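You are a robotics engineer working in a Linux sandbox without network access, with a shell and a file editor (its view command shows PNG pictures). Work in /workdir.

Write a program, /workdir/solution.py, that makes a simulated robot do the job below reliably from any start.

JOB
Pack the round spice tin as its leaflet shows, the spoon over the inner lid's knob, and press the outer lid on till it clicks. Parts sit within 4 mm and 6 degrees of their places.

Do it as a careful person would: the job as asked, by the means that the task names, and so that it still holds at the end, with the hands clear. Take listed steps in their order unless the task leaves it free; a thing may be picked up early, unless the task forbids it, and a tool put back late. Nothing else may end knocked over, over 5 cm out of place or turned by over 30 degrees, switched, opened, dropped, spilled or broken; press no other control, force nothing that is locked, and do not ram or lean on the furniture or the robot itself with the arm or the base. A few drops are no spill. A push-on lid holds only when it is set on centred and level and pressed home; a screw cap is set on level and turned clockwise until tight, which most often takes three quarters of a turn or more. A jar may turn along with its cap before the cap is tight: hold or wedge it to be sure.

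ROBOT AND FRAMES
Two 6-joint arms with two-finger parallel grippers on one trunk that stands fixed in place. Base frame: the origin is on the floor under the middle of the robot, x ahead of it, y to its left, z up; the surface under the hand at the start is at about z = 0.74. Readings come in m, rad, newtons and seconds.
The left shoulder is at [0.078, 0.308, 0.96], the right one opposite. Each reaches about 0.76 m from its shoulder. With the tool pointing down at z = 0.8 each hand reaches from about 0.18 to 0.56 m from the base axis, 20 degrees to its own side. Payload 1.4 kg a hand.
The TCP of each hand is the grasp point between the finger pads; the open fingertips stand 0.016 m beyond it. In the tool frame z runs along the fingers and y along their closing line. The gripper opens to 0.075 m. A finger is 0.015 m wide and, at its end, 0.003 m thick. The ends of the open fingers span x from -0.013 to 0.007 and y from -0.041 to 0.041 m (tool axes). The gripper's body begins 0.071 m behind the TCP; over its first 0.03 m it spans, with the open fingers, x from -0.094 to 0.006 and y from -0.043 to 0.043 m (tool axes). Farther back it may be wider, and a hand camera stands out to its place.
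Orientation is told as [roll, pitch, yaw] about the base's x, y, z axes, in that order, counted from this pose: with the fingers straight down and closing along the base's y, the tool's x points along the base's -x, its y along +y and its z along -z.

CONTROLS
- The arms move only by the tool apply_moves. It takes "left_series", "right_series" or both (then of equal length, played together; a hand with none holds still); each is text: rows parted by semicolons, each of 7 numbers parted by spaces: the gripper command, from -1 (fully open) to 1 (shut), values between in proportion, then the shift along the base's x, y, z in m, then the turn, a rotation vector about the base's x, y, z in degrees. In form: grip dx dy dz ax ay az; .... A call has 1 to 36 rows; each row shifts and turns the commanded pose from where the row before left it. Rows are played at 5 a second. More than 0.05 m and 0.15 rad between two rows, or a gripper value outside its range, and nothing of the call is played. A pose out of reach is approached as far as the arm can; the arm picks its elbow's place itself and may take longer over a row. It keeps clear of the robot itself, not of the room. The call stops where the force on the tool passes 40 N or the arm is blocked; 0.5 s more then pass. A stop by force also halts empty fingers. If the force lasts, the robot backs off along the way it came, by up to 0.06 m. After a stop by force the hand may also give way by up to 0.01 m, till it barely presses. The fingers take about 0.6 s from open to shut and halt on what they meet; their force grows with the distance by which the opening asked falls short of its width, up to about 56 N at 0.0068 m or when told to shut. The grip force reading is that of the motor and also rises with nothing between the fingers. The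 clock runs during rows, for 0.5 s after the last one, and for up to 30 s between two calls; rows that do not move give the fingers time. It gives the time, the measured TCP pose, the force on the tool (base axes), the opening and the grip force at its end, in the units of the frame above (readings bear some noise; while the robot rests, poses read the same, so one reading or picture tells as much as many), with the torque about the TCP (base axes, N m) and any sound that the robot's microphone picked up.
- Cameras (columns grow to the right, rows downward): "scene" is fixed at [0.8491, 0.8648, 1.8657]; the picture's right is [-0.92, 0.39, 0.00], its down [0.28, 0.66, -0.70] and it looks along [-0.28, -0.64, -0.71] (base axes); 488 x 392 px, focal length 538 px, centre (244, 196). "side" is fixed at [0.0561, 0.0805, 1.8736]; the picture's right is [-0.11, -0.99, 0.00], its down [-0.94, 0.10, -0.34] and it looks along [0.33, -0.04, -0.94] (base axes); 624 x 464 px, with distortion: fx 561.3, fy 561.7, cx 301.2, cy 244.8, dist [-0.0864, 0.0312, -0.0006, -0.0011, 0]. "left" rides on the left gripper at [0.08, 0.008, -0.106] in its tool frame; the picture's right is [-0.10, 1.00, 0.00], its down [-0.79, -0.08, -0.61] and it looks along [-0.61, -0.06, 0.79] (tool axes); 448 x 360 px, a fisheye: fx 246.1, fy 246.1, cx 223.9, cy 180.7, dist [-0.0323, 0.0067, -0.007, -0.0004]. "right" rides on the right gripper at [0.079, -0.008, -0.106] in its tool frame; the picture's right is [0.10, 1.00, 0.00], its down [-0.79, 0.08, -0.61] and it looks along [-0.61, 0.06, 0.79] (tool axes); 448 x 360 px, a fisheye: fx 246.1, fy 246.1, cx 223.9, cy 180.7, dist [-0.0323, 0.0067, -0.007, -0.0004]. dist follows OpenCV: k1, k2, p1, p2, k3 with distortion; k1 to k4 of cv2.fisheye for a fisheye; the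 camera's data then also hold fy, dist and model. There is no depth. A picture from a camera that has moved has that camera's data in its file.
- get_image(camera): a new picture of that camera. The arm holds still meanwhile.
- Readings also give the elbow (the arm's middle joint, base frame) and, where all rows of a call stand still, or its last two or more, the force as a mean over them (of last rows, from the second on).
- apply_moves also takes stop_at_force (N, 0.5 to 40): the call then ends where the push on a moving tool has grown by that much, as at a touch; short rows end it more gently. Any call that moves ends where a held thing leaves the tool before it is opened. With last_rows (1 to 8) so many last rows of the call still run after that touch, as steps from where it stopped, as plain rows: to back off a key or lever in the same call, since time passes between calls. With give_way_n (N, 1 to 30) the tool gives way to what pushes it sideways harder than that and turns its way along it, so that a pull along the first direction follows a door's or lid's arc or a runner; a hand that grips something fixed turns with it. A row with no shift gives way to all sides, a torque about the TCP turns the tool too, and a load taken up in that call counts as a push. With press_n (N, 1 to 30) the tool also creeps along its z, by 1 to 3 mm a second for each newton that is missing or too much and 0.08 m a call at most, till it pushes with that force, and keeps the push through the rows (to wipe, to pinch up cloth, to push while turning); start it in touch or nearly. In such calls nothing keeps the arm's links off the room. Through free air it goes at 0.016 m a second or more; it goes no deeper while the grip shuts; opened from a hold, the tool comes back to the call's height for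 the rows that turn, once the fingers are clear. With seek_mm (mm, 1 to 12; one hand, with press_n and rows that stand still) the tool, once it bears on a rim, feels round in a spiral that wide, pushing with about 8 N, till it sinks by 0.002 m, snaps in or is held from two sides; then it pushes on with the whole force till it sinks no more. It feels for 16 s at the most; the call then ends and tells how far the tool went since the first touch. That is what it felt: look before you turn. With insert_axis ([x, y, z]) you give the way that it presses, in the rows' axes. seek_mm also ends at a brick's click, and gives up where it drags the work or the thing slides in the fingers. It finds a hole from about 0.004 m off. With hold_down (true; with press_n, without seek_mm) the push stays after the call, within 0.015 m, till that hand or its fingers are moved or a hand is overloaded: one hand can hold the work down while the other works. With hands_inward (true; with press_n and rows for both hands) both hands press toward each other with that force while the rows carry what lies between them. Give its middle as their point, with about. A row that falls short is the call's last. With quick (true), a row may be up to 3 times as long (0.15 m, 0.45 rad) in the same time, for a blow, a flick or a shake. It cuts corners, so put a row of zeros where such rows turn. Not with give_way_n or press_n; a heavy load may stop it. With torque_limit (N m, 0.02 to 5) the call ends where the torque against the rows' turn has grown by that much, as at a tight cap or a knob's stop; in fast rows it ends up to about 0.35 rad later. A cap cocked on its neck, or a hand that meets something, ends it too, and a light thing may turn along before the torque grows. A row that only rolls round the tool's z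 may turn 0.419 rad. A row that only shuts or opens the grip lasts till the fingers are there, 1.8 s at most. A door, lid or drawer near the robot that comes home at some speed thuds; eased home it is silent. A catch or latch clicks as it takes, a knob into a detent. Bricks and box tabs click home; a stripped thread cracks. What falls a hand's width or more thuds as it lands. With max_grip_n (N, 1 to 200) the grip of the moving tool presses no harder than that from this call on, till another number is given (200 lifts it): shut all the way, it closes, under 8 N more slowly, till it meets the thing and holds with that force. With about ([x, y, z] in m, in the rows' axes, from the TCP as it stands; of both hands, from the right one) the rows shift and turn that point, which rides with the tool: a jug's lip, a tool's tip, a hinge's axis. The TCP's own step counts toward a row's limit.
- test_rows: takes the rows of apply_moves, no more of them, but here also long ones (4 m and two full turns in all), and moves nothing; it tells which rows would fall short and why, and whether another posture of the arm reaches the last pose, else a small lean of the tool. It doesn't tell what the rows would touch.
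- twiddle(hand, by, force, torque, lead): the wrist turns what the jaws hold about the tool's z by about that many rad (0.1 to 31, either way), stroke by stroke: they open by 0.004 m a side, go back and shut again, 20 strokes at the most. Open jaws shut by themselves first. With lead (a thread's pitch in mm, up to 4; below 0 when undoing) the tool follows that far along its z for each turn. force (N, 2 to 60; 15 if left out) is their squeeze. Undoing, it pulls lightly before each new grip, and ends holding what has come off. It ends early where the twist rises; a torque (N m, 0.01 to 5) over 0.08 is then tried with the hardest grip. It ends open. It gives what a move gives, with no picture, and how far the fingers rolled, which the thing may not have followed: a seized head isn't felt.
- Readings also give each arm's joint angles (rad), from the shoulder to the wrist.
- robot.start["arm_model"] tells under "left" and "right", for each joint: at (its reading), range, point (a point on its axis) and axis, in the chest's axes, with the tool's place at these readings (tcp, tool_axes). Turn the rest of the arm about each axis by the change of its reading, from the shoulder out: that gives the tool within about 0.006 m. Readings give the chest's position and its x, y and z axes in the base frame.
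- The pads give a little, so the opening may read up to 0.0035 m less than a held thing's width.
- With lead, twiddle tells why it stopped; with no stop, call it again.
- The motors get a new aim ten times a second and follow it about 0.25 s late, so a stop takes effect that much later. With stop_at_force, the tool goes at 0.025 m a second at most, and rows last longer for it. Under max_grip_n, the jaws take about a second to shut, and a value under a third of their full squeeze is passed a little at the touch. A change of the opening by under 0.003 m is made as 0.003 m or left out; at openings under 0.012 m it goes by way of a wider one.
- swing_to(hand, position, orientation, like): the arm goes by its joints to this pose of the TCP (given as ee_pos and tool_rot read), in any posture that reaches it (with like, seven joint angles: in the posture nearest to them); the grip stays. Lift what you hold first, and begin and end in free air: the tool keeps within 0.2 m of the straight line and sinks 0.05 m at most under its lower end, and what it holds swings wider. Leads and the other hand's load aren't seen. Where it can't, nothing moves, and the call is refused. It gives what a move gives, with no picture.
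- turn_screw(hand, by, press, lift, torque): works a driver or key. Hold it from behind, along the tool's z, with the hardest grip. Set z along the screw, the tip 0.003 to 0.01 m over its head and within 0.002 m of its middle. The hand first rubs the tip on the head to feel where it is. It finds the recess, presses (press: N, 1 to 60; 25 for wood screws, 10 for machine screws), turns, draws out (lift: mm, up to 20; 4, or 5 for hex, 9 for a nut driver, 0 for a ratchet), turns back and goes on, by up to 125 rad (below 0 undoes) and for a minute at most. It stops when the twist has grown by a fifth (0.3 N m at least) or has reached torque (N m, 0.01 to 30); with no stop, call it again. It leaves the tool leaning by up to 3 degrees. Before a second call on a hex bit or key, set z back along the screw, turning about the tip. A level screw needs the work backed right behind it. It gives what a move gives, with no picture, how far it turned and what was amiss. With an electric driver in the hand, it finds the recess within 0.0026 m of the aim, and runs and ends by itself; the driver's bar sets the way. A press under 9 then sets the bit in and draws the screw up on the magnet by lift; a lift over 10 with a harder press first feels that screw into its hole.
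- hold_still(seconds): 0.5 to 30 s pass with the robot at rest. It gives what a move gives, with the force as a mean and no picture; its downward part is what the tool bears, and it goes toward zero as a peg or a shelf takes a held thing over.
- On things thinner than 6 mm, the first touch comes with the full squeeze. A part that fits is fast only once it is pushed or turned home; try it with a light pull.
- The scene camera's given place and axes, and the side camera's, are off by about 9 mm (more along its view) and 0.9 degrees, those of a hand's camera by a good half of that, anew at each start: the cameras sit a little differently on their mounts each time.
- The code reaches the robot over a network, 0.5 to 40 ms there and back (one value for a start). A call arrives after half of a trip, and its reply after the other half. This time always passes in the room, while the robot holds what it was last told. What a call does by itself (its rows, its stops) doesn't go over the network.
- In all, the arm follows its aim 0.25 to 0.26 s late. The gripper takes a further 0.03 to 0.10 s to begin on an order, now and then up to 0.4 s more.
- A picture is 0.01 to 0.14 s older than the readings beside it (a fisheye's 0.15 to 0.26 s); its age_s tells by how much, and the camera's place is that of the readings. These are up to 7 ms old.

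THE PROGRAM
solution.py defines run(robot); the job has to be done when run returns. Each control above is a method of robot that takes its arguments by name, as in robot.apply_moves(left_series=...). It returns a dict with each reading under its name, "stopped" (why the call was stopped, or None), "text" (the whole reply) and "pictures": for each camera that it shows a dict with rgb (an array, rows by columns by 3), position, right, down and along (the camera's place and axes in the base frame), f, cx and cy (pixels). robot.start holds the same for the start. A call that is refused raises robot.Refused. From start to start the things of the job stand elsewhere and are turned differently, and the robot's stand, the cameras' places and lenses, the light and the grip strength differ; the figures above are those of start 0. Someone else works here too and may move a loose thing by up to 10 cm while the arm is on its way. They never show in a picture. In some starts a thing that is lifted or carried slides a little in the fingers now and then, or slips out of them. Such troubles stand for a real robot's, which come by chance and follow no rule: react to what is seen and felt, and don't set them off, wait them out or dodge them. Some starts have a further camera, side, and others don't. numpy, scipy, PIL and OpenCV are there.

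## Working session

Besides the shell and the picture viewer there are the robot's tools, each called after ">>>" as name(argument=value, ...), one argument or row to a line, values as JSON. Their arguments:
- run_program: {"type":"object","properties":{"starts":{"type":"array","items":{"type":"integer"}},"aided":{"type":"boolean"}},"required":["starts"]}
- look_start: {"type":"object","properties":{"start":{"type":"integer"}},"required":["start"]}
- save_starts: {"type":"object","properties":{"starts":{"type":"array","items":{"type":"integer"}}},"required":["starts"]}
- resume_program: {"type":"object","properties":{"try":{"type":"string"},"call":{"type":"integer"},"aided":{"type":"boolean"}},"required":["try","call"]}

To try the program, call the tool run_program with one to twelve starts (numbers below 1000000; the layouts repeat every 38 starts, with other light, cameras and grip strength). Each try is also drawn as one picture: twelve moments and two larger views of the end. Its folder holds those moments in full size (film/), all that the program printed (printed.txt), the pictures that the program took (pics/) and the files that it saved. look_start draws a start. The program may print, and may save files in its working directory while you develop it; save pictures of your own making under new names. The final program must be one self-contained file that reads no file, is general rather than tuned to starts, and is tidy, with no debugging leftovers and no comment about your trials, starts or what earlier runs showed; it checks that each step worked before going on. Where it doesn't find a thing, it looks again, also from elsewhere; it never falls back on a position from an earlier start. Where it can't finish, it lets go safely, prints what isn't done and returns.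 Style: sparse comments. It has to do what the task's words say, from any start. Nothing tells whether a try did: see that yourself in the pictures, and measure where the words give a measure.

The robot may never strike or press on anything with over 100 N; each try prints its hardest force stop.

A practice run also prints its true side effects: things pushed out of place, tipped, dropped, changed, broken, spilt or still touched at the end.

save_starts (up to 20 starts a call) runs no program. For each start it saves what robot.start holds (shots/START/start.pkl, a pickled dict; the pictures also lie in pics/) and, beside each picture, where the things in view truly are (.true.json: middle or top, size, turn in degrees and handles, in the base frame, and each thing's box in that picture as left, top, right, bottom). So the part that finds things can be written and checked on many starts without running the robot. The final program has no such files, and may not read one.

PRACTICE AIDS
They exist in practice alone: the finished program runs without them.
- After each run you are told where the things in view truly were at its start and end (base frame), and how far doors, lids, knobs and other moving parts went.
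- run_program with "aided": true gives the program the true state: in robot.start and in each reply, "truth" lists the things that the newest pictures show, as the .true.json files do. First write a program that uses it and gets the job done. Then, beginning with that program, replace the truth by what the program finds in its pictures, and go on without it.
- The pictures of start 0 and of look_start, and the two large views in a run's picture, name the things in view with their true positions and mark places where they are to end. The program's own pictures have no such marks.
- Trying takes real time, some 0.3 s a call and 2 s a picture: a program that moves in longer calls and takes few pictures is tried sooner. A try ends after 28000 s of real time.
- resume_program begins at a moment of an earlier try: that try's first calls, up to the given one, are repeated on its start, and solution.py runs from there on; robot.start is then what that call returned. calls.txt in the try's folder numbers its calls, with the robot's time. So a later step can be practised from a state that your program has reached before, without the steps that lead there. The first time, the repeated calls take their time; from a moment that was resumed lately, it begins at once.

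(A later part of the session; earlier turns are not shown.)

```bash
cd /workdir; cat src/00_head.py src/10_geometry.py src/20_picture.py
```

```text
"""Pack the round spice tin: seven cups, the inner lid, the spoon and the outer lid."""
import collections
import copy
import itertools

import cv2
import numpy as np
from scipy.optimize import linear_sum_assignment
from scipy.spatial.transform import Rotation

TABLE = 0.74
UP = np.array([0.0, 0.0, 1.0])
DOWN_POSE = np.diag([-1.0, 1.0, -1.0])
SIDE = {"right": 1.0, "left": -1.0}
OPEN = 0.075
FINGERTIP = np.array([0.002, 0.0, 0.016])


# ---------------------------------------------------------------- geometry

def rx(a):
    c, s = np.cos(a), np.sin(a)
    return np.array([[1, 0, 0], [0, c, -s], [0, s, c]])


def ry(a):
    c, s = np.cos(a), np.sin(a)
    return np.array([[c, 0, s], [0, 1, 0], [-s, 0, c]])


def rz(a):
    c, s = np.cos(a), np.sin(a)
    return np.array([[c, -s, 0], [s, c, 0], [0, 0, 1]])


def turn(vector):
    return cv2.Rodrigues(np.asarray(vector, float))[0]


def turn_vector(R):
    return Rotation.from_matrix(R).as_rotvec()


def norm(v):
    return float(np.linalg.norm(v))


def unit(v):
    return v / (np.linalg.norm(v, axis=-1, keepdims=True) + 1e-12)


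def wrap(a):
    return (a + np.pi) % (2 * np.pi) - np.pi


def along(angle):
    return np.array([np.cos(angle), np.sin(angle)])


def bearing(v):
    return float(np.arctan2(v[1], v[0]))


def at(xy, z):
    return np.array([xy[0], xy[1], z])


def circle(radius, z, n):
    a = (np.arange(n) + 0.5) * 2 * np.pi / n
    return np.stack([radius * np.cos(a), radius * np.sin(a), np.full(n, z)], 1)


def tilt(R):
    return float(np.arccos(np.clip(R[2, 2], -1, 1)))


def tool_axes(heading, pitch=0.0):
    """Fingers down, then leant by pitch so that they point toward the heading."""
    return rz(heading) @ ry(-pitch) @ DOWN_POSE


class Pose:
    def __init__(self, p, R=np.eye(3)):
        self.p, self.R = np.array(p, float), np.array(R, float)

    def __matmul__(self, other):
        return Pose(self.out(other.p), self.R @ other.R)

    def inv(self):
        return Pose(-self.R.T @ self.p, self.R.T)

    def out(self, points):
        return points @ self.R.T + self.p

    def into(self, points):
        return (points - self.p) @ self.R

    def moved(self, shift, rotation=(0, 0, 0)):
        return Pose(self.p + shift, turn(rotation) @ self.R)


# ---------------------------------------------------------------- arm model

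JOINT_LOW = np.array([-2.583, -1.5359, 0.0349, -1.5359, 0.0349, -2.0595])
JOINT_HIGH = np.array([3.019, 2.0595, 3.0543, 1.5359, 3.1067, 2.0595])
UPPER_ARM, FOREARM, WRIST = 0.264, np.array([-0.06, 0.0, 0.245]), 0.074
HAND = np.array([0.044, 0.0, 0.1662])


def shoulder(hand):
    return np.array([0.06, -0.3 * SIDE[hand], 0.96])


def chain(hand, q):
    """The tool's pose, and a point on each joint's axis with that axis."""
    s = SIDE[hand]
    p, R = shoulder(hand), rz(s * q[0])
    points, axes = [p], [s * UP]
    for angle, link in zip(q[1:4], ([0.02, 0, 0], [0, 0, UPPER_ARM], FOREARM)):
        p = p + R @ link
        R = R @ ry(angle)
        points.append(p)
        axes.append(R[:, 1])
    p = p + WRIST * R[:, 2]
    R = R @ rx(s * (q[4] - np.pi / 2))
    points += [p, p]
    axes += [s * R[:, 0], s * R[:, 2]]
    R = R @ rz(s * q[5])
    return Pose(p + R @ HAND, R), np.array(points), np.array(axes)


def forward(hand, q):
    return chain(hand, q)[0]


def inverse(hand, pose):
    """The joints for a pose; the elbow is straight if that is out of reach."""
    s = SIDE[hand]
    w = pose.p - pose.R @ HAND - shoulder(hand)
    swing = bearing(w)
    M = rz(-swing) @ pose.R
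    slope, lean = np.arctan2(M[0, 2], M[2, 2]) % (2 * np.pi), -np.arcsin(M[1, 2])
    roll = bearing((rx(-lean) @ ry(-slope) @ M)[:, 0])
    u, v = norm(w[:2]) - 0.02 - WRIST * np.sin(slope), w[2] - WRIST * np.cos(slope)
    length = norm(FOREARM)
    c = np.clip((u * u + v * v - UPPER_ARM ** 2 - length ** 2) / (2 * UPPER_ARM * length), -1, 1)
    bend = np.arccos(c)
    q2 = np.arctan2(u, v) - np.arctan2(length * np.sin(bend), UPPER_ARM + length * c)
    q3 = bend + np.arctan2(-FOREARM[0], FOREARM[2])
    return np.array([s * swing, q2, q3, slope - q2 - q3, np.pi / 2 + s * lean, s * roll])


# ---------------------------------------------------------------- pictures

# One finger in the tool frame, y counted from its inner face: outer edge, end, inner edge.
FINGER_OUTLINE = np.array([
    [4.9, 15.7, -24], [5.4, 11.7, -16], [5.8, 8.0, -8], [6.3, 6.2, 0], [7.3, 2.6, 16], [7.3, 0, 16],
    [-3.5, 0, 16], [-11.2, 0, 8], [-17.7, 0, 0], [-23.0, 0, -8]]) / 1000
FINGER_TIP_HULL = np.vstack([FINGER_OUTLINE, [[5, 0, -24], [-34, 0, -24]] / np.array(1000)])
FINGER_ROOT_HULL = np.array([
    [5, 16, -24], [5, 0, -24], [-34, 0, -24], [5, 27, -52], [5, 0, -66], [5, 27, -64],
    [-90, 0, -60], [-90, 20, -66]]) / 1000
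FINGER_BLUR = np.array([-0.0005, 0.0, -0.002])
BODY_HULL = np.array([[x, y, z] for x in (-94, 8) for y in (-50, 0, 50) for z in (-67, -100)]) / 1000


def camera_mount(hand):
    s = SIDE[hand]
    look = unit(np.array([-0.6094, 0.06 * s, 0.7906]))
    right = np.array([0.0979 * s, 0.9952, 0.0])
    right = unit(right - look * (look @ right))
    return Pose([0.0795, -0.0079 * s, -0.107], np.stack([right, np.cross(look, right), look], 1))


# Brightness, warmth and greenness from log colours, so that shade changes only the first.
FEATURES = np.array([[1 / 3, 1, -1], [1 / 3, 0, 2], [1 / 3, -1, -1]], np.float32)
BRIGHTER, DARKER, WARMER = (1, 0, 0), (-1, 0, 0), (0, 1, 0)
BLUER = (1, -0.5, -1 / 6)


def sample(image, uv):
    uv = uv.astype(np.float32)
    flat = uv if uv.ndim == 3 else uv.reshape(1, -1, 2)
    out = cv2.remap(image, flat, None, cv2.INTER_LINEAR, borderMode=cv2.BORDER_REPLICATE)
    return out.reshape(uv.shape[:-1] + image.shape[2:])


class Picture:
    def __init__(self, data):
        self.rgb = np.asarray(data["rgb"], np.float32)
        self.smooth = cv2.GaussianBlur(self.rgb, (0, 0), 0.7)
        self.level = cv2.GaussianBlur(self.rgb, (0, 0), 3.0) + 14
        self.pose = Pose(data["position"], np.stack([data["right"], data["down"], data["along"]], 1))
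        self.f = np.array([data["f"], data.get("fy", data["f"])])
        self.centre = np.array([data["cx"], data["cy"]])
        self.model, self.dist = data.get("model"), data.get("dist")
        self.fields, self.free = {}, np.zeros(self.rgb.shape[:2], np.uint8)
        self.free[2:-2, 2:-2] = 1
        if self.model == "fisheye":
            v, u = np.indices(self.free.shape)
            self.free[np.hypot(u - self.centre[0], v - self.centre[1]) > 0.97 * self.f[0]] = 0

    def pixels(self, C):
        """Picture coordinates of points given in the camera's frame."""
        if self.model == "fisheye":
            r = np.hypot(C[..., 0], C[..., 1]) + 1e-12
            t = np.minimum(np.arctan2(r, C[..., 2]), 1.4)
            s, k = t * t, self.dist
            plane = C[..., :2] * (t * (1 + s * (k[0] + s * (k[1] + s * (k[2] + s * k[3])))) / r)[..., None]
        else:
            plane = C[..., :2] / np.maximum(C[..., 2:], 1e-3)
            if self.dist is not None:
                k1, k2, p1, p2, k3 = self.dist
                x, y = plane[..., 0], plane[..., 1]
                s = np.minimum(x * x + y * y, 1.0)
                k = 1 + s * (k1 + s * (k2 + s * k3))
                plane = np.stack([x * k + 2 * p1 * x * y + p2 * (s + 2 * x * x),
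                                  y * k + 2 * p2 * x * y + p1 * (s + 2 * y * y)], -1)
        return plane * self.f + self.centre

    def project(self, points):
        return self.pixels(self.pose.into(points))

    def cells(self, uv):
        """Row and column of the nearest pixels."""
        return tuple(np.clip(uv[..., 1 - k] + 0.5, 0, self.free.shape[k] - 1).astype(int) for k in (0, 1))

    def shows(self, uv):
        return self.free[self.cells(uv)] > 0

    def edge_field(self, contrast, blur):
        """For each pixel and each of 16 directions: is there an edge of that contrast near?"""
        if (contrast, blur) not in self.fields:
            slope = np.stack([cv2.Sobel(self.smooth, cv2.CV_32F, *d) / 8 / self.level @ FEATURES
                              for d in ((1, 0), (0, 1))], -1)
            ways = circle(1.0, 0.0, 16) @ rz(np.pi / 16)
            if contrast is not None:
                slope = np.array(contrast, np.float32, ndmin=2) @ slope
            across, power = slope @ ways[:, :2].T.astype(np.float32), (slope ** 2).sum((2, 3))[..., None]
            share = ((across if contrast is None else np.maximum(across, 0)) ** 2).sum(2) / (power + 1e-9)
            field = (share ** 4 - (0.2 if contrast is None else 0.1)) * power / (power + 0.05 ** 2)
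            self.fields[contrast, blur] = cv2.GaussianBlur(field * self.free[..., None], (0, 0), blur)
        return self.fields[contrast, blur]

    def cover(self, C):
        """Blank out what the convex body with the corners C (camera frame) hides."""
        if C[:, 2].min() < 0.005:
            return
        C = np.concatenate([C * k + C[:, None] * (1 - k) for k in (0.25, 0.5)]).reshape(-1, 3) if len(C) < 20 else C
        hull = cv2.convexHull(np.round(self.pixels(C)).astype(np.int32))
        cv2.fillConvexPoly(self.free, hull, 0)
        cv2.polylines(self.free, [hull], True, 0, 5)

    def cover_gripper(self, mount, width):
        self.cover(mount.into(BODY_HULL))
        for side, hull in itertools.product((-1, 1), (FINGER_TIP_HULL, FINGER_ROOT_HULL)):
            self.cover(mount.into((hull + [0, width / 2, 0]) * [1, side, 1]))


class Outline:
    """Points of an edge in a body's frame, with its direction there and the way out across it.

    contrast weighs the change of the colour features outward (of several the strongest counts, None takes
    any change), and blur shifts the edge, in pixels. facing bounds how squarely a point may face the eye,
    going by the way out or by the normals of the faces that meet there. An outline that does not tell
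    helps a fit, but is no evidence that the thing is there. A thin one is a line rather than a step.
    """

    def __init__(self, points, tangents, outward, contrast=None, facing=(-1, 1), blur=0.0,
                 tells=True, normals=None, thin=False):
        self.points, self.tangents, self.outward, self.thin = points, tangents, outward, thin
        self.normals = np.array([np.broadcast_to(normal, points.shape) for normal in normals or [outward]])
        self.contrast, self.facing, self.blur, self.tells = contrast, facing, blur, tells

    def only(self, keep):
        part = copy.copy(self)
        part.points, part.tangents, part.outward = self.points[keep], self.tangents[keep], self.outward[keep]
        part.normals = self.normals[:, keep]
        return part

    def faces(self, eye):
        way = unit(eye[..., None, :] - self.points)
        facing = np.max([(way * normal).sum(-1) for normal in self.normals], 0)
        return (facing >= self.facing[0]) & (facing <= self.facing[1])


def round_outline(radius, z, n, x=0.0, **kind):
    """A circle's outline; a radius below zero makes it that of a hole."""
    outward = circle(1.0, 0.0, n)
    return Outline(circle(radius, z, n) + [x, 0, 0], np.cross(UP, outward), outward, **kind)


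def straight_outline(segments, spacing, **kind):
    """The outline of segments (from, to, outward)."""
    pieces = []
    for a, b, outward in np.array(segments, float):
        n = max(2, int(norm(b - a) / spacing))
        pieces += [(a + (b - a) * (k + 0.5) / n, unit(b - a), outward) for k in range(n)]
    return Outline(*np.array(pieces).transpose(1, 0, 2), **kind)


def edge_normals(picture, outline, C, R):
    """Pixels and outward normals of an outline whose points are at C and axes are R in the camera frame."""
    uv = picture.pixels(C)
    turned = np.swapaxes(R, -1, -2)
    normal = unit(picture.pixels(C + 1e-4 * outline.tangents @ turned) - uv)[..., ::-1] * [1, -1]
    side = (np.cross(outline.tangents, outline.outward) @ turned * C).sum(-1)
    return uv, normal * -np.sign(side)[..., None]


def edge_profiles(picture, outline, pose, reach):
    """Edge strength along the outline's normals in the picture; pose is the body's in the camera frame."""
    C = pose.out(outline.points)
    uv, normal = edge_normals(picture, outline, C, pose.R)
    tangent = normal[:, ::-1] * [1, -1]
    steps = np.arange(-np.ceil(2 * reach) / 2, reach + 0.1, 0.5)
    line = uv[:, None] + (steps[:, None] + outline.blur) * normal[:, None]
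    taps = ((-1.4, -0.5), (0, 1), (1.4, -0.5)) if outline.thin else ((-0.6, -1 / 2.4), (0.6, 1 / 2.4))
    change = sum(weight * sample(picture.smooth, line + (k * tangent + across * normal)[:, None])
                 for k in (-1, 1) for across, weight in taps)
    change = (change / sample(picture.level, line)) @ FEATURES
    if outline.contrast is None:
        power = np.linalg.norm(change, axis=-1)
    else:
        power = np.maximum((change @ np.array(outline.contrast, np.float32, ndmin=2).T).max(-1), 0)
    seen = picture.shows(uv) & (C[:, 2] > 0.01)
    return uv, normal, steps, power * picture.shows(line) * seen[:, None], seen


def edge_votes(picture, outlines, p, R, blur, turning=False):
    """For many poses (p, R, camera frame) at once: the mean support of the outlines, 0 to 1.

    With turning, only the points count that face the eye in each pose.
    """
    if len(p) > 2000:
        R = np.broadcast_to(R, (len(p), 3, 3))
        return np.concatenate([edge_votes(picture, outlines, p[k:k + 2000], R[k:k + 2000], blur, turning)
                               for k in range(0, len(p), 2000)])
    total, seen, count = 0.0, 0, 0
    for outline in outlines:
        C = outline.points @ np.swapaxes(R, -1, -2) + p[:, None]
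        faces = outline.faces(-(p[:, None] @ R)[:, 0]) if turning else np.ones(C.shape[:2], bool)
        uv, normal = edge_normals(picture, outline, C, R)
        field, (v, u) = picture.edge_field(outline.contrast, blur), picture.cells(uv)
        way = np.round(np.arctan2(normal[..., 1], normal[..., 0]) / (2 * np.pi) * 16).astype(int) % 16
        shown = faces & (picture.free[v, u] > 0) & (C[..., 2] > 0.01)
        total, seen, count = total + (field[v, u, way] * shown).sum(1), seen + shown.sum(1), count + faces.sum(1)
    return total / np.maximum(seen, 0.7 * count)


def patch_votes(picture, patch, likeness, p, R):
    """For many poses at once: the likeness, 0 to 1, summed over the share of a patch that is in sight."""
    cells = picture.cells(picture.pixels(patch.points @ np.swapaxes(R, -1, -2) + p[:, None]))
    shown = patch.faces(-(p[:, None] @ R)[:, 0]) & (picture.free[cells] > 0)
    return (likeness[cells] * shown).mean(1)


def twist_between(a, b):
    return np.r_[b.p - a.p, cv2.Rodrigues(b.R @ a.R.T)[0][:, 0]]


class Fit:
    """Fit of outlines to the edges in one picture, under a Gaussian prior of the unknowns x.

    poses(x) gives the pose in the camera's frame for each outline. Each outline may also be
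    off by a fraction of a pixel as a whole, in size and place.
    """

    def __init__(self, picture, outlines, poses, mean, covariance, start=None, widest=12.0):
        n, root = len(mean), np.linalg.cholesky(covariance)
        z = np.zeros(n + 3 * len(outlines))
        if start is not None:
            z[:n] = np.linalg.solve(root, start - mean)
        x = mean + root @ z[:n]
        here = poses(x)
        slopes = np.array([[twist_between(a, b) for a, b in zip(here, poses(x + step))] for step in root.T * 0.1]) * 10
        doubt = [np.sqrt(np.mean((self.measure(picture, outline, pose, 1)[0] @ slopes[:, i].T) ** 2) * n)
                 for i, (outline, pose) in enumerate(zip(outlines, here))]
        reaches = np.clip(2 * np.array(doubt) + 1.5, 2, widest)
        for _ in range(int(np.log(reaches.max() / 2) / 0.35) + 3):
            rows = []
            for i, (outline, pose) in enumerate(zip(outlines, poses(mean + root @ z[:n]))):
                J, normal, offset, weight, seen = self.measure(picture, outline, pose, reaches[i])
                own = np.zeros((len(J), len(z) - n))
                own[:, 3 * i:3 * i + 3] = np.c_[np.full(len(J), 0.25), 0.15 * normal]
                rows.append((np.c_[J @ slopes[:, i].T, own], offset - own @ z[n:], weight, seen))
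            J, offset, weight = (np.concatenate([row[k] for row in rows]) for k in range(3))
            scale, step = np.repeat(reaches, [len(row[0]) for row in rows]), np.zeros(len(z))
            for share in (1, 0.5, 0.3, 0.3):
                w = weight / (1 + ((offset - J @ step) / (share * scale)) ** 2) ** 2
                H = J.T @ (w[:, None] * J) + np.eye(len(z))
                step = np.linalg.solve(H, J.T @ (w * offset) - z)
            z, reaches = z + step, np.maximum(0.7 * reaches, 2)
        self.x, self.strain = mean + root @ z[:n], float(z @ z)
        self.covariance = root @ np.linalg.inv(H)[:n, :n] @ root.T
        self.seen = np.array([row[3].sum() for row in rows])
        self.found = np.array([((np.abs(o - j @ step) < 0.9) & (w > 0.25)).sum() for j, o, w, _ in rows])
        self.match = self.found / np.maximum(self.seen, 1)

    @staticmethod
    def measure(picture, outline, pose, reach):
        uv, normal, steps, power, seen = edge_profiles(picture, outline, pose, reach + 1)
        peak = np.zeros_like(power)
        peak[:, 1:-1] = power[:, 1:-1] * (power[:, 1:-1] > power[:, :-2]) * (power[:, 1:-1] >= power[:, 2:])
        k = np.clip((np.sqrt(peak) * np.exp(-(steps / reach) ** 2)).argmax(1), 1, len(steps) - 2)
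        i = np.arange(len(k))
        before, top, after = power[i, k - 1], power[i, k], power[i, k + 1]
        offset = steps[k] + 0.25 * np.clip((after - before) / (2 * top - before - after + 1e-9), -1, 1)
        weight = peak[i, k] ** 2 / (peak[i, k] ** 2 + 0.05 ** 2) * (before * after > 0)
        C = pose.out(outline.points)
        slope = np.stack([((picture.pixels(C + step) - uv) * normal).sum(1) for step in np.eye(3) * 1e-5], 1) * 1e5
        return np.c_[slope, np.cross(C - pose.p, slope)], normal, offset, weight, seen


def finger_outline(side, width):
    corners = (FINGER_OUTLINE + [0, width / 2, 0]) * [1, side, 1]
    segments = [(a, b, [0, side * np.sign(b[2] - a[2]), a[2] == b[2]])
                for a, b in zip(corners, corners[1:]) if norm((b - a)[1:]) > 0]
    return straight_outline(segments, 0.002, contrast=BRIGHTER)


def calibrate_mount(hand, picture, width):
    """The camera's true pose in the tool frame, from the outline of the open fingers."""
    nominal = camera_mount(hand)
    fingers = [finger_outline(side, width) for side in (-1, 1)]

    def poses(x):
        return [nominal.moved(x[:3], x[3:]).inv()] * 2

    def votes(shift):
        pose = nominal.moved(shift).inv()
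        return sum(np.minimum(edge_profiles(picture, f, pose, 2)[3].max(1), 0.2).sum() for f in fingers)

    grid = np.arange(-0.014, 0.0141, 0.002)
    shifts = [nominal.R @ [u, v, w] for u in grid for v in grid for w in (-0.007, 0, 0.007)]
    fit = Fit(picture, fingers, poses, np.zeros(6), np.diag([0.005] * 3 + [0.003] * 3) ** 2,
              np.r_[max(shifts, key=votes), 0, 0, 0], 5)
    return nominal.moved(fit.x[:3] + FINGER_BLUR, fit.x[3:]), float(fit.match.mean())
```

```bash
cd /workdir; cat src/30_belief.py src/40_arm.py
```

```text
# ---------------------------------------------------------------- what is known

class Belief:
    """One Gaussian over the arms' errors and the things' places, in named slots."""

    def __init__(self):
        self.mean, self.covariance, self.slots = np.zeros(0), np.zeros((0, 0)), {}

    def __getitem__(self, key):
        return self.mean[self.slots[key]]

    def spread(self, key):
        return np.sqrt(np.diag(self.covariance)[self.slots[key]])

    def reset(self, key, spread):
        if key not in self.slots:
            more = len(spread)
            self.slots[key] = len(self.mean) + np.arange(more)
            self.mean, self.covariance = np.pad(self.mean, (0, more)), np.pad(self.covariance, (0, more))
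        self.fade(key, spread, 0.0)

    def fade(self, key, spread, keep=1.0):
        i = self.slots[key]
        keep = np.broadcast_to(keep, i.shape)
        self.mean[i] *= keep
        self.covariance[i] *= keep[:, None]
        self.covariance[:, i] *= keep
        self.covariance[i, i] += np.square(spread)

    def index(self, keys):
        return np.concatenate([self.slots[key] for key in keys])

    def values(self, i, x):
        mean = self.mean.copy()
        mean[i] = x
        return {key: mean[slot] for key, slot in self.slots.items()}

    def condition(self, i, mean, covariance):
        before = self.covariance[np.ix_(i, i)]
        gain = np.linalg.solve(before, self.covariance[i]).T
        self.mean += gain @ (mean - self.mean[i])
        self.covariance += gain @ (covariance - before) @ gain.T
        self.covariance = (self.covariance + self.covariance.T) / 2


def slack(across=0.0, height=0.0, tilt=0.0, yaw=0.0):
    return np.maximum([across, across, height, tilt, tilt, yaw], 1e-5)


class Grip:
    """Where the fingertips take a thing: at (x, z) in its frame and so deep beyond that.

    turns are the hand's headings relative to the thing (any, if None), and pitches bounds its pitch.
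    """

    def __init__(self, x, z, width, opening, force, turns=None, pitches=(-1.0, 1.0), depth=0.0, cost=0.0):
        self.point, self.width, self.opening, self.force = np.array([x, 0, z]), width, opening, force
        self.turns, self.pitches, self.depth, self.cost = turns, pitches, depth, cost

    def hold(self, turned, pitch):
        """The tool's pose in the thing's frame."""
        R = tool_axes(turned, pitch)
        return Pose(self.point - R @ (FINGERTIP - self.depth * UP), R)


class Shape:
    """Edges to fit (on the table, in the hand, in the tin and fallen), of which so many have to match.

    The solids are upright cylinders (x, radius, bottom, top). A patch is a surface with its colour and weight.
    """

    def __init__(self, outlines, solids, grips=(), telling=1, held=None, fallen=None, patches=()):
        self.outlines, self.held, self.packed = outlines, held or outlines, outlines
        self.fallen = fallen or [Outline(o.points, o.tangents, o.outward, None, o.facing, o.blur) for o in outlines]
        self.solids, self.grips, self.telling, self.patches = solids, grips, telling, patches
        self.radius = max([x + radius for x, radius, _, _ in solids], default=0.0)
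        self.height = max([top for _, _, _, top in solids], default=0.0)
        self.hull = np.reshape([circle(radius, z, 12) + [x, 0, 0] for x, radius, *ends in solids for z in ends], (-1, 3))


class Thing:
    """A part: it stands on the table, or rides on its carrier (the tin or a hand)."""

    def __init__(self, belief, name, shape):
        self.belief, self.name, self.shape = belief, name, shape
        self.carrier = self.rest = None
        self.doubted, self.fallen, self.sightings, self.colours = False, False, 0, []

    @property
    def known(self):
        return self.rest is not None

    @property
    def outlines(self):
        if self.fallen:
            return self.shape.fallen
        if self.carrier is None:
            return self.shape.outlines
        return self.shape.held if isinstance(self.carrier, Arm) else self.shape.packed

    @property
    def keys(self):
        return [self.name] + (self.carrier.keys if self.carrier else [])

    def local_at(self, values):
        return self.rest @ Pose(values[self.name][:3], turn(values[self.name][3:]))

    def pose_at(self, values):
        return self.carrier.pose_at(values) @ self.local_at(values) if self.carrier else self.local_at(values)

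    @property
    def local(self):
        return self.local_at(self.belief)

    @property
    def pose(self):
        return self.pose_at(self.belief)

    @property
    def xy(self):
        return self.pose.p[:2]

    @property
    def frame(self):
        """The pose, without the turn about its own axis if the thing is round and stands."""
        return self.pose if self.shape is SPOON or self.fallen else Pose(self.pose.p)

    @property
    def hull(self):
        return self.pose.out(self.shape.hull)

    def put(self, pose, spread, carrier=None, fallen=False):
        self.carrier, self.rest, self.fallen = carrier, carrier.pose.inv() @ pose if carrier else pose, fallen
        self.belief.reset(self.name, spread)

    def loosen(self, spread):
        self.belief.fade(self.name, spread)

    def hides(self, points, eye):
        """Which of the points (base frame) this thing hides from the eye."""
        pose = self.pose
        P, E = pose.into(points), pose.into(eye)
        ray, hidden = E - P, np.zeros(len(P), bool)
        rise = np.maximum(ray[:, 2], 1e-6)
        for x, radius, bottom, top in self.shape.solids:
            start = P[:, :2] - [x, 0]
            first, last = np.clip((bottom - P[:, 2]) / rise, 0, 1), np.clip((top - P[:, 2]) / rise, 0, 1)
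            nearest = np.clip(-(start * ray[:, :2]).sum(1) / ((ray[:, :2] ** 2).sum(1) + 1e-12), first, last)
            through = np.linalg.norm(start + nearest[:, None] * ray[:, :2], axis=1) < radius + 0.0015
            if self.shape is TIN:
                leaves = np.linalg.norm(start + last[:, None] * ray[:, :2], axis=1) > radius - 0.003
                through = np.where(np.linalg.norm(start, axis=1) < radius, leaves, through)
            hidden |= through & (P[:, 2] < top - 0.002)
        return hidden


NEAR, FAR = (0.0, 1), (-1, 0.15)
FLOOR, TIN_INSIDE = 0.004, 0.088
TIN = Shape([round_outline(0.0902, 0.056, 140, contrast=(WARMER, (0.25, 0, 0)))], [(0, 0.090, 0, 0.056)])
# In the leaflet's order: the colour features against the table, and the contrast from the spice to steel.
SPICES = {"salt": ((0.2, -0.51, -0.14), None),
          "fenugreek": ((-0.6, -0.08, 0.67), (0.4, -0.3, -0.7)),
          "chilli": ((-0.8, 0.69, -0.92), (0.3, -0.6, 0.4)),
          "turmeric": ((-0.5, 1.16, 1.0), (0.1, -0.5, -0.35)),
          "pepper": ((-1.15, -0.43, -0.16), (1, 0, 0)),
          "coriander": ((-0.2, -0.08, 0.05), (0.8, -1, -0.4)),
          "cumin": ((-0.8, 0.13, -0.05), (0.8, -0.6, -0.1))}
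CUP_RADIUS, CUP_HEIGHT = 0.028, 0.042
CUP_GRIP = Grip(0, 0.035, 0.055, OPEN, 30)
SIDE_GRIPS = [Grip(0, z, 0.054, OPEN, 30, pitches=(-3, 4), depth=0.008, cost=cost) for z, cost in ((0.024, 0), (0.034, 2))]


def cup_from_all_sides():
    """The edges of the band, of the rim and of the foot, and the flanks."""
    radial = circle(1.0, 0.0, 32)

    def ring(radius, z, way, normals, least):
        return Outline(circle(radius, z, 32), np.cross(UP, radial), np.tile(way, (32, 1)), facing=(least, 1), normals=normals)

    flanks = np.vstack([circle(0.0267, z, 32) for z in (0.008, 0.018, 0.027, 0.036)])
    return [ring(0.0267, 0.0306, UP, [radial], 0.2), ring(0.0267, 0.014, -UP, [radial], 0.2),
            ring(0.0275, CUP_HEIGHT, UP, [radial, UP], 0.0), ring(0.0252, 0.001, -UP, [radial, -UP], 0.0),
            Outline(flanks, np.tile(UP, (128, 1)), np.tile(radial, (4, 1)), facing=(-0.1, 0.1))]


def flat_patch(radius, z):
    return round_outline(radius, z, 12, facing=(0.6, 1), normals=[UP])


def cup_shape(colour, to_steel):
    """The rim from inside and outside, and the edges of the coloured band."""
    def rim(radius, contrast, **kind):
        return round_outline(radius, CUP_HEIGHT, 48, contrast=contrast, **kind)

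    if to_steel is None:
        edges = [rim(0.0278, WARMER), rim(0.0278, DARKER)]
        held = edges + [rim(0.0274, None, thin=True)]
        to_steel = (-0.5, 1, 0)
    else:
        edges = held = [rim(0.0265, to_steel, blur=-0.85), rim(0.0278, WARMER, facing=(-1, 0))]
    if to_steel[0] > 0.5:
        # Under the hand the far rim mirrors the black gripper and looks as dark as the spice.
        held = [rim(0.0265, to_steel, blur=-0.85, facing=(-0.4, 1)), rim(0.0278, to_steel, facing=(-1, -0.6))]
    band = [round_outline(0.0267, z, 40, contrast=tuple(sign * c for c in to_steel), facing=(0.3, 1), tells=False)
            for z, sign in ((0.0306, -1), (0.014, 1))]
    patches = [(round_outline(0.0267, 0.0223, 24, facing=(0.3, 1)), np.add(colour, [0.2, 0, 0]), 0.5),
               (flat_patch(0.015, CUP_HEIGHT), np.add(colour, [-0.3, 0, 0]), 0.1)]
    shape = Shape(edges + band, [(0, CUP_RADIUS, 0, CUP_HEIGHT)], [CUP_GRIP], 1, held + band, cup_from_all_sides(), patches)
    shape.packed = (held if len(held) > len(edges) else edges) + band
    return shape


CUPS = {name: cup_shape(*looks) for name, looks in SPICES.items()}
BLACK = (-1.2, -0.5, -0.15)
INNER_LID = Shape([round_outline(0.0862, 0.0033, 120, contrast=WARMER, blur=-0.3),
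                   round_outline(0.0076, 0.003, 20, contrast=BRIGHTER, facing=NEAR, blur=-0.5),
                   round_outline(0.0078, 0.0205, 20, contrast=BRIGHTER, facing=FAR, blur=-0.2)],
                  [(0, 0.086, 0, 0.003), (0, 0.0075, 0, 0.022)], [Grip(0, 0.008, 0.015, 0.042, 45)], 3,
                  patches=[(flat_patch(0.004, 0.02), BLACK, 0.15)])
INNER_LID.packed = [round_outline(0.0862, 0.002, 120, contrast=DARKER)] + INNER_LID.outlines[1:]
OUTER_LID = Shape([round_outline(0.0898, 0.0249, 100, contrast=WARMER, facing=(-0.45, 1), blur=-0.25),
                   round_outline(0.0872, 0.0286, 100, facing=(-1, -0.45), blur=-0.1),
                   round_outline(0.0935, 0.0122, 100, contrast=WARMER, facing=(-0.1, 1)),
                   round_outline(0.0150, 0.0487, 32, contrast=BRIGHTER, facing=FAR)],
                  [(0, 0.094, 0, 0.012), (0, 0.090, 0, 0.030), (0, 0.015, 0, 0.050)], [Grip(0, 0.036, 0.030, 0.058, 56)], 3,
                  patches=[(flat_patch(0.011, 0.049), BLACK, 0.15)])
BOWL = 0.055
ENDWISE = np.radians([0, 25, -25, 50, -50, 180, 155, -155, 130, -130])
SPOON = Shape([round_outline(0.0127, 0.008, 32, facing=FAR), round_outline(0.0127, 0.0, 32, facing=NEAR, blur=-0.5),
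               round_outline(-0.009, 0.008, 24, facing=FAR, blur=0.6), round_outline(-0.009, 0.001, 24, facing=NEAR),
               round_outline(0.0141, 0.014, 32, BOWL, facing=(-1, 0.4)),
               straight_outline([[(0.015, y, 0.006), (0.039, y, 0.006), (0, np.sign(y), 0)]
                                 for y in (-0.0047, 0.0047)], 0.002, blur=0.45)],
              [(0, 0.0125, 0, 0.008), (0.027, 0.014, 0, 0.002), (BOWL, 0.015, 0, 0.014)],
              [Grip(0.024, 0.002, 0.009, 0.030, 45, [0.0], (-0.01, 0.8)),
               Grip(0.027, 0.002, 0.009, 0.030, 45, [np.pi], (-0.2, 0.55)),
               Grip(BOWL, 0.006, 0.028, 0.050, 30, ENDWISE, cost=1.5), Grip(0, 0.002, 0.025, 0.047, 30, ENDWISE, cost=1.0)], 5)
# The leaflet's frame has its origin in the middle of the lower edge and x pointing into the stand.
LEAFLET_HALF, LEAFLET_DEPTH, LEAFLET_HEIGHT = 0.21, 0.193, 0.265
LEAFLET = Shape([straight_outline([[(0, -LEAFLET_HALF, 0.003), (0, LEAFLET_HALF, 0.003), (-1, 0, 0)]] + [
    [(0, y, 0.003), (LEAFLET_DEPTH / 2, y, LEAFLET_HEIGHT / 2), (0, np.sign(y), 0)]
    for y in (-LEAFLET_HALF, LEAFLET_HALF)], 0.012, contrast=WARMER)], [])

# ---------------------------------------------------------------- arms

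class Trouble(Exception):
    """A step did not work; the text says which."""


# Sections of a finger in the tool frame: z, front and back in x, thickness.
FINGER_SECTIONS = np.array([[16, -3.5, 7.3, 2.6], [8, -11.2, 6.8, 4.4], [0, -17.7, 6.3, 6.2], [-8, -23, 5.8, 8],
                            [-24, -34, 5, 15.7], [-52, -78, 5, 27], [-62, -92, 5, 27]]) / 1000
HAND_BODY = np.array([*itertools.product(np.linspace(-94, 6, 5), np.linspace(-48, 48, 4), [-69]),
                      *itertools.product((-100, 20), (-50, 50), (-110, -190)),
                      *itertools.product((50, 66, 96), (-22, 0, 22), (-95, -125))]) / 1000
MID_POSTURE = np.array([0.4, 0.6, 1.3, 1.0, 1.57, 0.0])
# How an arm differs from its readings, in mm and mrad. The rows are the joints' offsets, their change
# with posture, gear play, passing drift, and the errors of the flange and of the stand.
ARM_BIAS = np.array([[1.1, 7.0, -2.6, 0, 0, 0], [-1.6, 3.4, -3.3, -11.3, -11.5, -1.8], [2.7, 1.9, 1.3, 1.2, 1.9, 1.9],
                     [0, 0, 0, 0, 0, 0], [-0.8, 0, -0.9, -1.3, -1.6, -1.3], [-2.2, 0, -2.8, 4.1, -13.6, 0.4]]) / 1000
ARM_SPREAD = np.array([[2.5, 4, 4, 35, 35, 35], [2.5, 4, 3, 3, 4, 2], [1.7, 0.7, 0.7, 0.7, 1, 2.5],
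                       [2, 1.6, 1, 2.3, 1.6, 2.9], [0.6, 0.6, 0.8, 3, 3, 5], [1.5, 2, 1.5, 3, 3.5, 1]]) / 1000
PLAY, DRIFT = ARM_BIAS[2], ARM_SPREAD[3]
# The joints' stiffness (N m / rad), how far friction lets them trail their aim, and the least turn worth making.
STIFFNESS = np.array([80.0, 80, 80, 10, 10, 10])
FRICTION = np.array([4, 18, 9, 11, 8, 6.5]) / 1000
LEAST_TURN = np.array([0.8, 1.5, 2, 3, 2, 4]) / 1000
FASTEST = np.array([0.12, 0.07, 0.11, 0.11, 0.14, 0.14])


def heading_of(hand, pose):
    """The tool's heading, within half a turn of the way from the shoulder to it."""
    outward = bearing(pose.p - shoulder(hand))
    return outward + wrap(bearing(pose.R[:, 1]) - np.pi / 2 - outward)


def line(hand, a, b, step):
    """Poses from a to b that turn about the vertical, so that a load stays upright."""
    first, last = heading_of(hand, a), heading_of(hand, b)
    lean = rz(-first) @ a.R
    change = turn_vector(rz(-last) @ b.R @ lean.T)
    n = int(max(norm(b.p - a.p) / step, np.hypot(last - first, norm(change)) / 0.13)) + 1
    return [Pose(a.p + (b.p - a.p) * k, rz(first + (last - first) * k) @ turn(change * k) @ lean)
            for k in np.arange(1, n + 1) / n]


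class Arm:
    """Moves one hand in the true frame, through the estimate of how it differs from its readings."""

    def __init__(self, robot, belief, hand):
        self.robot, self.belief, self.hand, self.keys = robot, belief, hand, [hand]
        belief.reset(hand, ARM_SPREAD.ravel())
        self.q, self.lag, self.sag = None, np.zeros(6), np.zeros(6)
        self.grip, self.load, self.held_width = -1.0, None, None
        self.read(robot.start)
        self.aim, self.command = self.reading, self.q
        self.mount, self.stopped, self.snapped = camera_mount(hand), None, False

    def read(self, reply):
        rotation = Rotation.from_euler("xyz", reply[self.hand + "_tool_rot"]).as_matrix()
        self.reading = Pose(reply[self.hand + "_ee_pos"], rotation @ DOWN_POSE)
        self.width, self.force = reply[self.hand + "_grip_width"], np.array(reply[self.hand + "_wrist_force"])
        q = inverse(self.hand, self.reading)
        if q[2] < 0.5:
            q = np.delete(reply[self.hand + "_joint angles"], 2)
        if self.q is not None:
            self.lag = np.clip(self.lag - (q - self.q) / PLAY, -1, 1)
            keep, spread = np.ones(36), np.zeros(36)
            keep[18:24] = np.exp(-np.abs(q - self.q) / 0.08 - 0.05)
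            spread[18:24] = DRIFT * np.sqrt(1 - keep[18:24] ** 2)
            self.belief.fade(self.hand, spread, keep)
        self.q = q

    @staticmethod
    def faults(errors):
        """The joints' offsets, gains and play, the flange's pose, and the stand's shift and turn."""
        offset, gain, play, drift, flange, stand = errors.reshape(6, 6) + ARM_BIAS
        # The wrist's errors are largely made up for at the shoulder.
        swing, shift = [0.29 * offset[4], 0, 0, 0, 0, 0], [0.26 * offset[3], 0, 0]
        return offset + drift + swing, gain, play, flange, stand[:3] + shift, stand[3:]

    def true_pose(self, q, lag, errors):
        offset, gain, play, flange, shift, lean = self.faults(errors)
        pose = forward(self.hand, q + offset + gain * (q - MID_POSTURE) + lag * play) @ Pose(flange[:3], turn(flange[3:]))
        return Pose(shoulder(self.hand) + shift, turn(lean)) @ pose.moved(-shoulder(self.hand))

    def pose_at(self, values):
        return self.true_pose(self.q, self.lag, values[self.hand])

    @property
    def pose(self):
        return self.pose_at(self.belief)

    def rough_joints(self, pose):
        offset, *_, shift, _ = self.faults(self.belief[self.hand])
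        return inverse(self.hand, Pose(pose.p - shift, pose.R)) - offset

    def joints_for(self, pose):
        """The joints' readings, gear play aside, at which the tool truly is at this pose."""
        goal = pose
        for _ in range(3):
            miss = twist_between(self.true_pose(self.rough_joints(goal), 0.0, self.belief[self.hand]), pose)
            goal = goal.moved(miss[:3], miss[3:])
        return self.rough_joints(goal)

    def leeway(self, pose):
        """The joints at a pose, and how far each is from its limit and the elbow from straight."""
        q = self.rough_joints(pose)
        return q, np.r_[np.minimum(q - JOINT_LOW, JOINT_HIGH - q), (q[2] - 0.5) / 2]

    def strain(self, pose):
        """How awkward a pose is for the joints; infinite if it is out of reach or puts the hand on the table."""
        q, leeway = self.leeway(pose)
        if leeway.min() < 0.06 or pose.out(HAND_BODY)[:, 2].min() < TABLE + 0.012:
            return np.inf
        return float((np.maximum(0.25 - leeway, 0) ** 2).sum() / 0.01 + (q[5] / 1.5) ** 2 + ((q[4] - np.pi / 2) / 0.6) ** 2)

    def play(self, commands, rest=3, **options):
        """Send joint angles as rows, and then rest for so many rows."""
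        rows = []
        for command in np.clip(commands, JOINT_LOW + 0.005, JOINT_HIGH - 0.005) if len(commands) else ():
            steps = int(np.abs((command - self.command) / FASTEST).max()) + 1
            for q in np.linspace(self.command, command, steps + 1)[1:]:
                aim = forward(self.hand, q)
                step, self.aim, self.command = twist_between(self.aim, aim), aim, q
                n = int(max(norm(step[:3]) / 0.048, norm(step[3:]) / 0.145)) + 1
                rows += ["%.4f %.6f %.6f %.6f %.4f %.4f %.4f" % (self.grip, *step[:3] / n, *np.degrees(step[3:]) / n)] * n
        rows += ["%.4f 0 0 0 0 0 0" % self.grip] * rest
        for i in range(0, len(rows), 36):
            reply = self.robot.apply_moves(**{self.hand + "_series": "; ".join(rows[i:i + 36])}, **options)
            self.read(reply)
            self.snapped |= "snap" in reply["text"] or "click" in reply["text"]
            self.stopped = reply["stopped"] or ("out of reach" if "out of reach" in reply["text"] else None)
            if self.stopped:
                self.aim, self.command = self.reading, self.q
                break
        if self.load:
            self.load.loosen(slack(0.0003, 0.0003, 0.004, 0.002))
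            if abs(self.width - self.held_width) > 0.005 and self.grip == 1:
                raise Trouble("it slipped from the fingers")

    def move(self, *poses, step=0.012):
        """Go through these poses, each joint aimed so far ahead as its friction holds it back."""
        start, q, commands, way = self.pose, self.q + self.lag * PLAY, [], np.zeros(6)
        for a, b in zip((start, *poses), poses):
            for goal in map(self.joints_for, line(self.hand, a, b, step)):
                moving = np.abs(goal - q) > LEAST_TURN
                way, q = np.where(moving, np.sign(goal - q), way), np.where(moving, goal, q)
                if not commands:
                    commands.append(self.q + self.sag + 0.7 * way * FRICTION)
                commands.append(np.where(way, q + way * (FRICTION + PLAY), self.q) + self.sag)
        self.play(commands)
        held_up = poses[-1].p[2] < start.p[2] and self.miss(poses[-1])[2] < -0.004
        if not self.stopped and not (held_up and norm(poses[-1].p - start.p) < 0.06):
            surprise = np.clip(commands[-1] - self.q - self.sag - way * FRICTION, -0.012, 0.012) * (way != 0)
            self.sag = np.clip(self.sag + 0.3 * surprise, -0.03, 0.03)

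    def travel(self, *poses):
        self.move(*poses, step=0.03 if self.load else 0.045)
        if norm(self.pose.p - poses[-1].p) > 0.025:
            raise Trouble(f"the {self.hand} arm was stopped on its way ({self.stopped})")

    def miss(self, pose):
        """How far the foot of the load, or else the fingertips, are from their place at this pose of the tool."""
        here = self.pose
        point = here.into(self.load.pose.p) if self.load else FINGERTIP
        return pose.out(point) - here.out(point)

    def settle(self, pose, across, height, tries=4):
        for attempt in range(tries + 1):
            miss = self.miss(pose)
            there = norm(miss[:2]) < across and abs(miss[2]) < height
            if there or attempt == tries:
                return there
            self.move(pose)

    def push(self, point, force):
        """Push with this force at a point that the hand bears on, where the arm stands."""
        _, points, axes = chain(self.hand, self.q)
        give = np.cross(axes, point - points) @ force / STIFFNESS
        command = self.q + self.sag + give + np.clip(give, -FRICTION, FRICTION)
        self.play(np.linspace(self.command, command, 5)[1:])

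    def open(self, width=OPEN):
        self.grip = float(np.clip(1 - 2 * width / OPEN, -1, 1))
        self.play([], rest=4)

    def shut(self, force):
        self.grip = 1.0
        self.play([], rest=8, max_grip_n=force)
```

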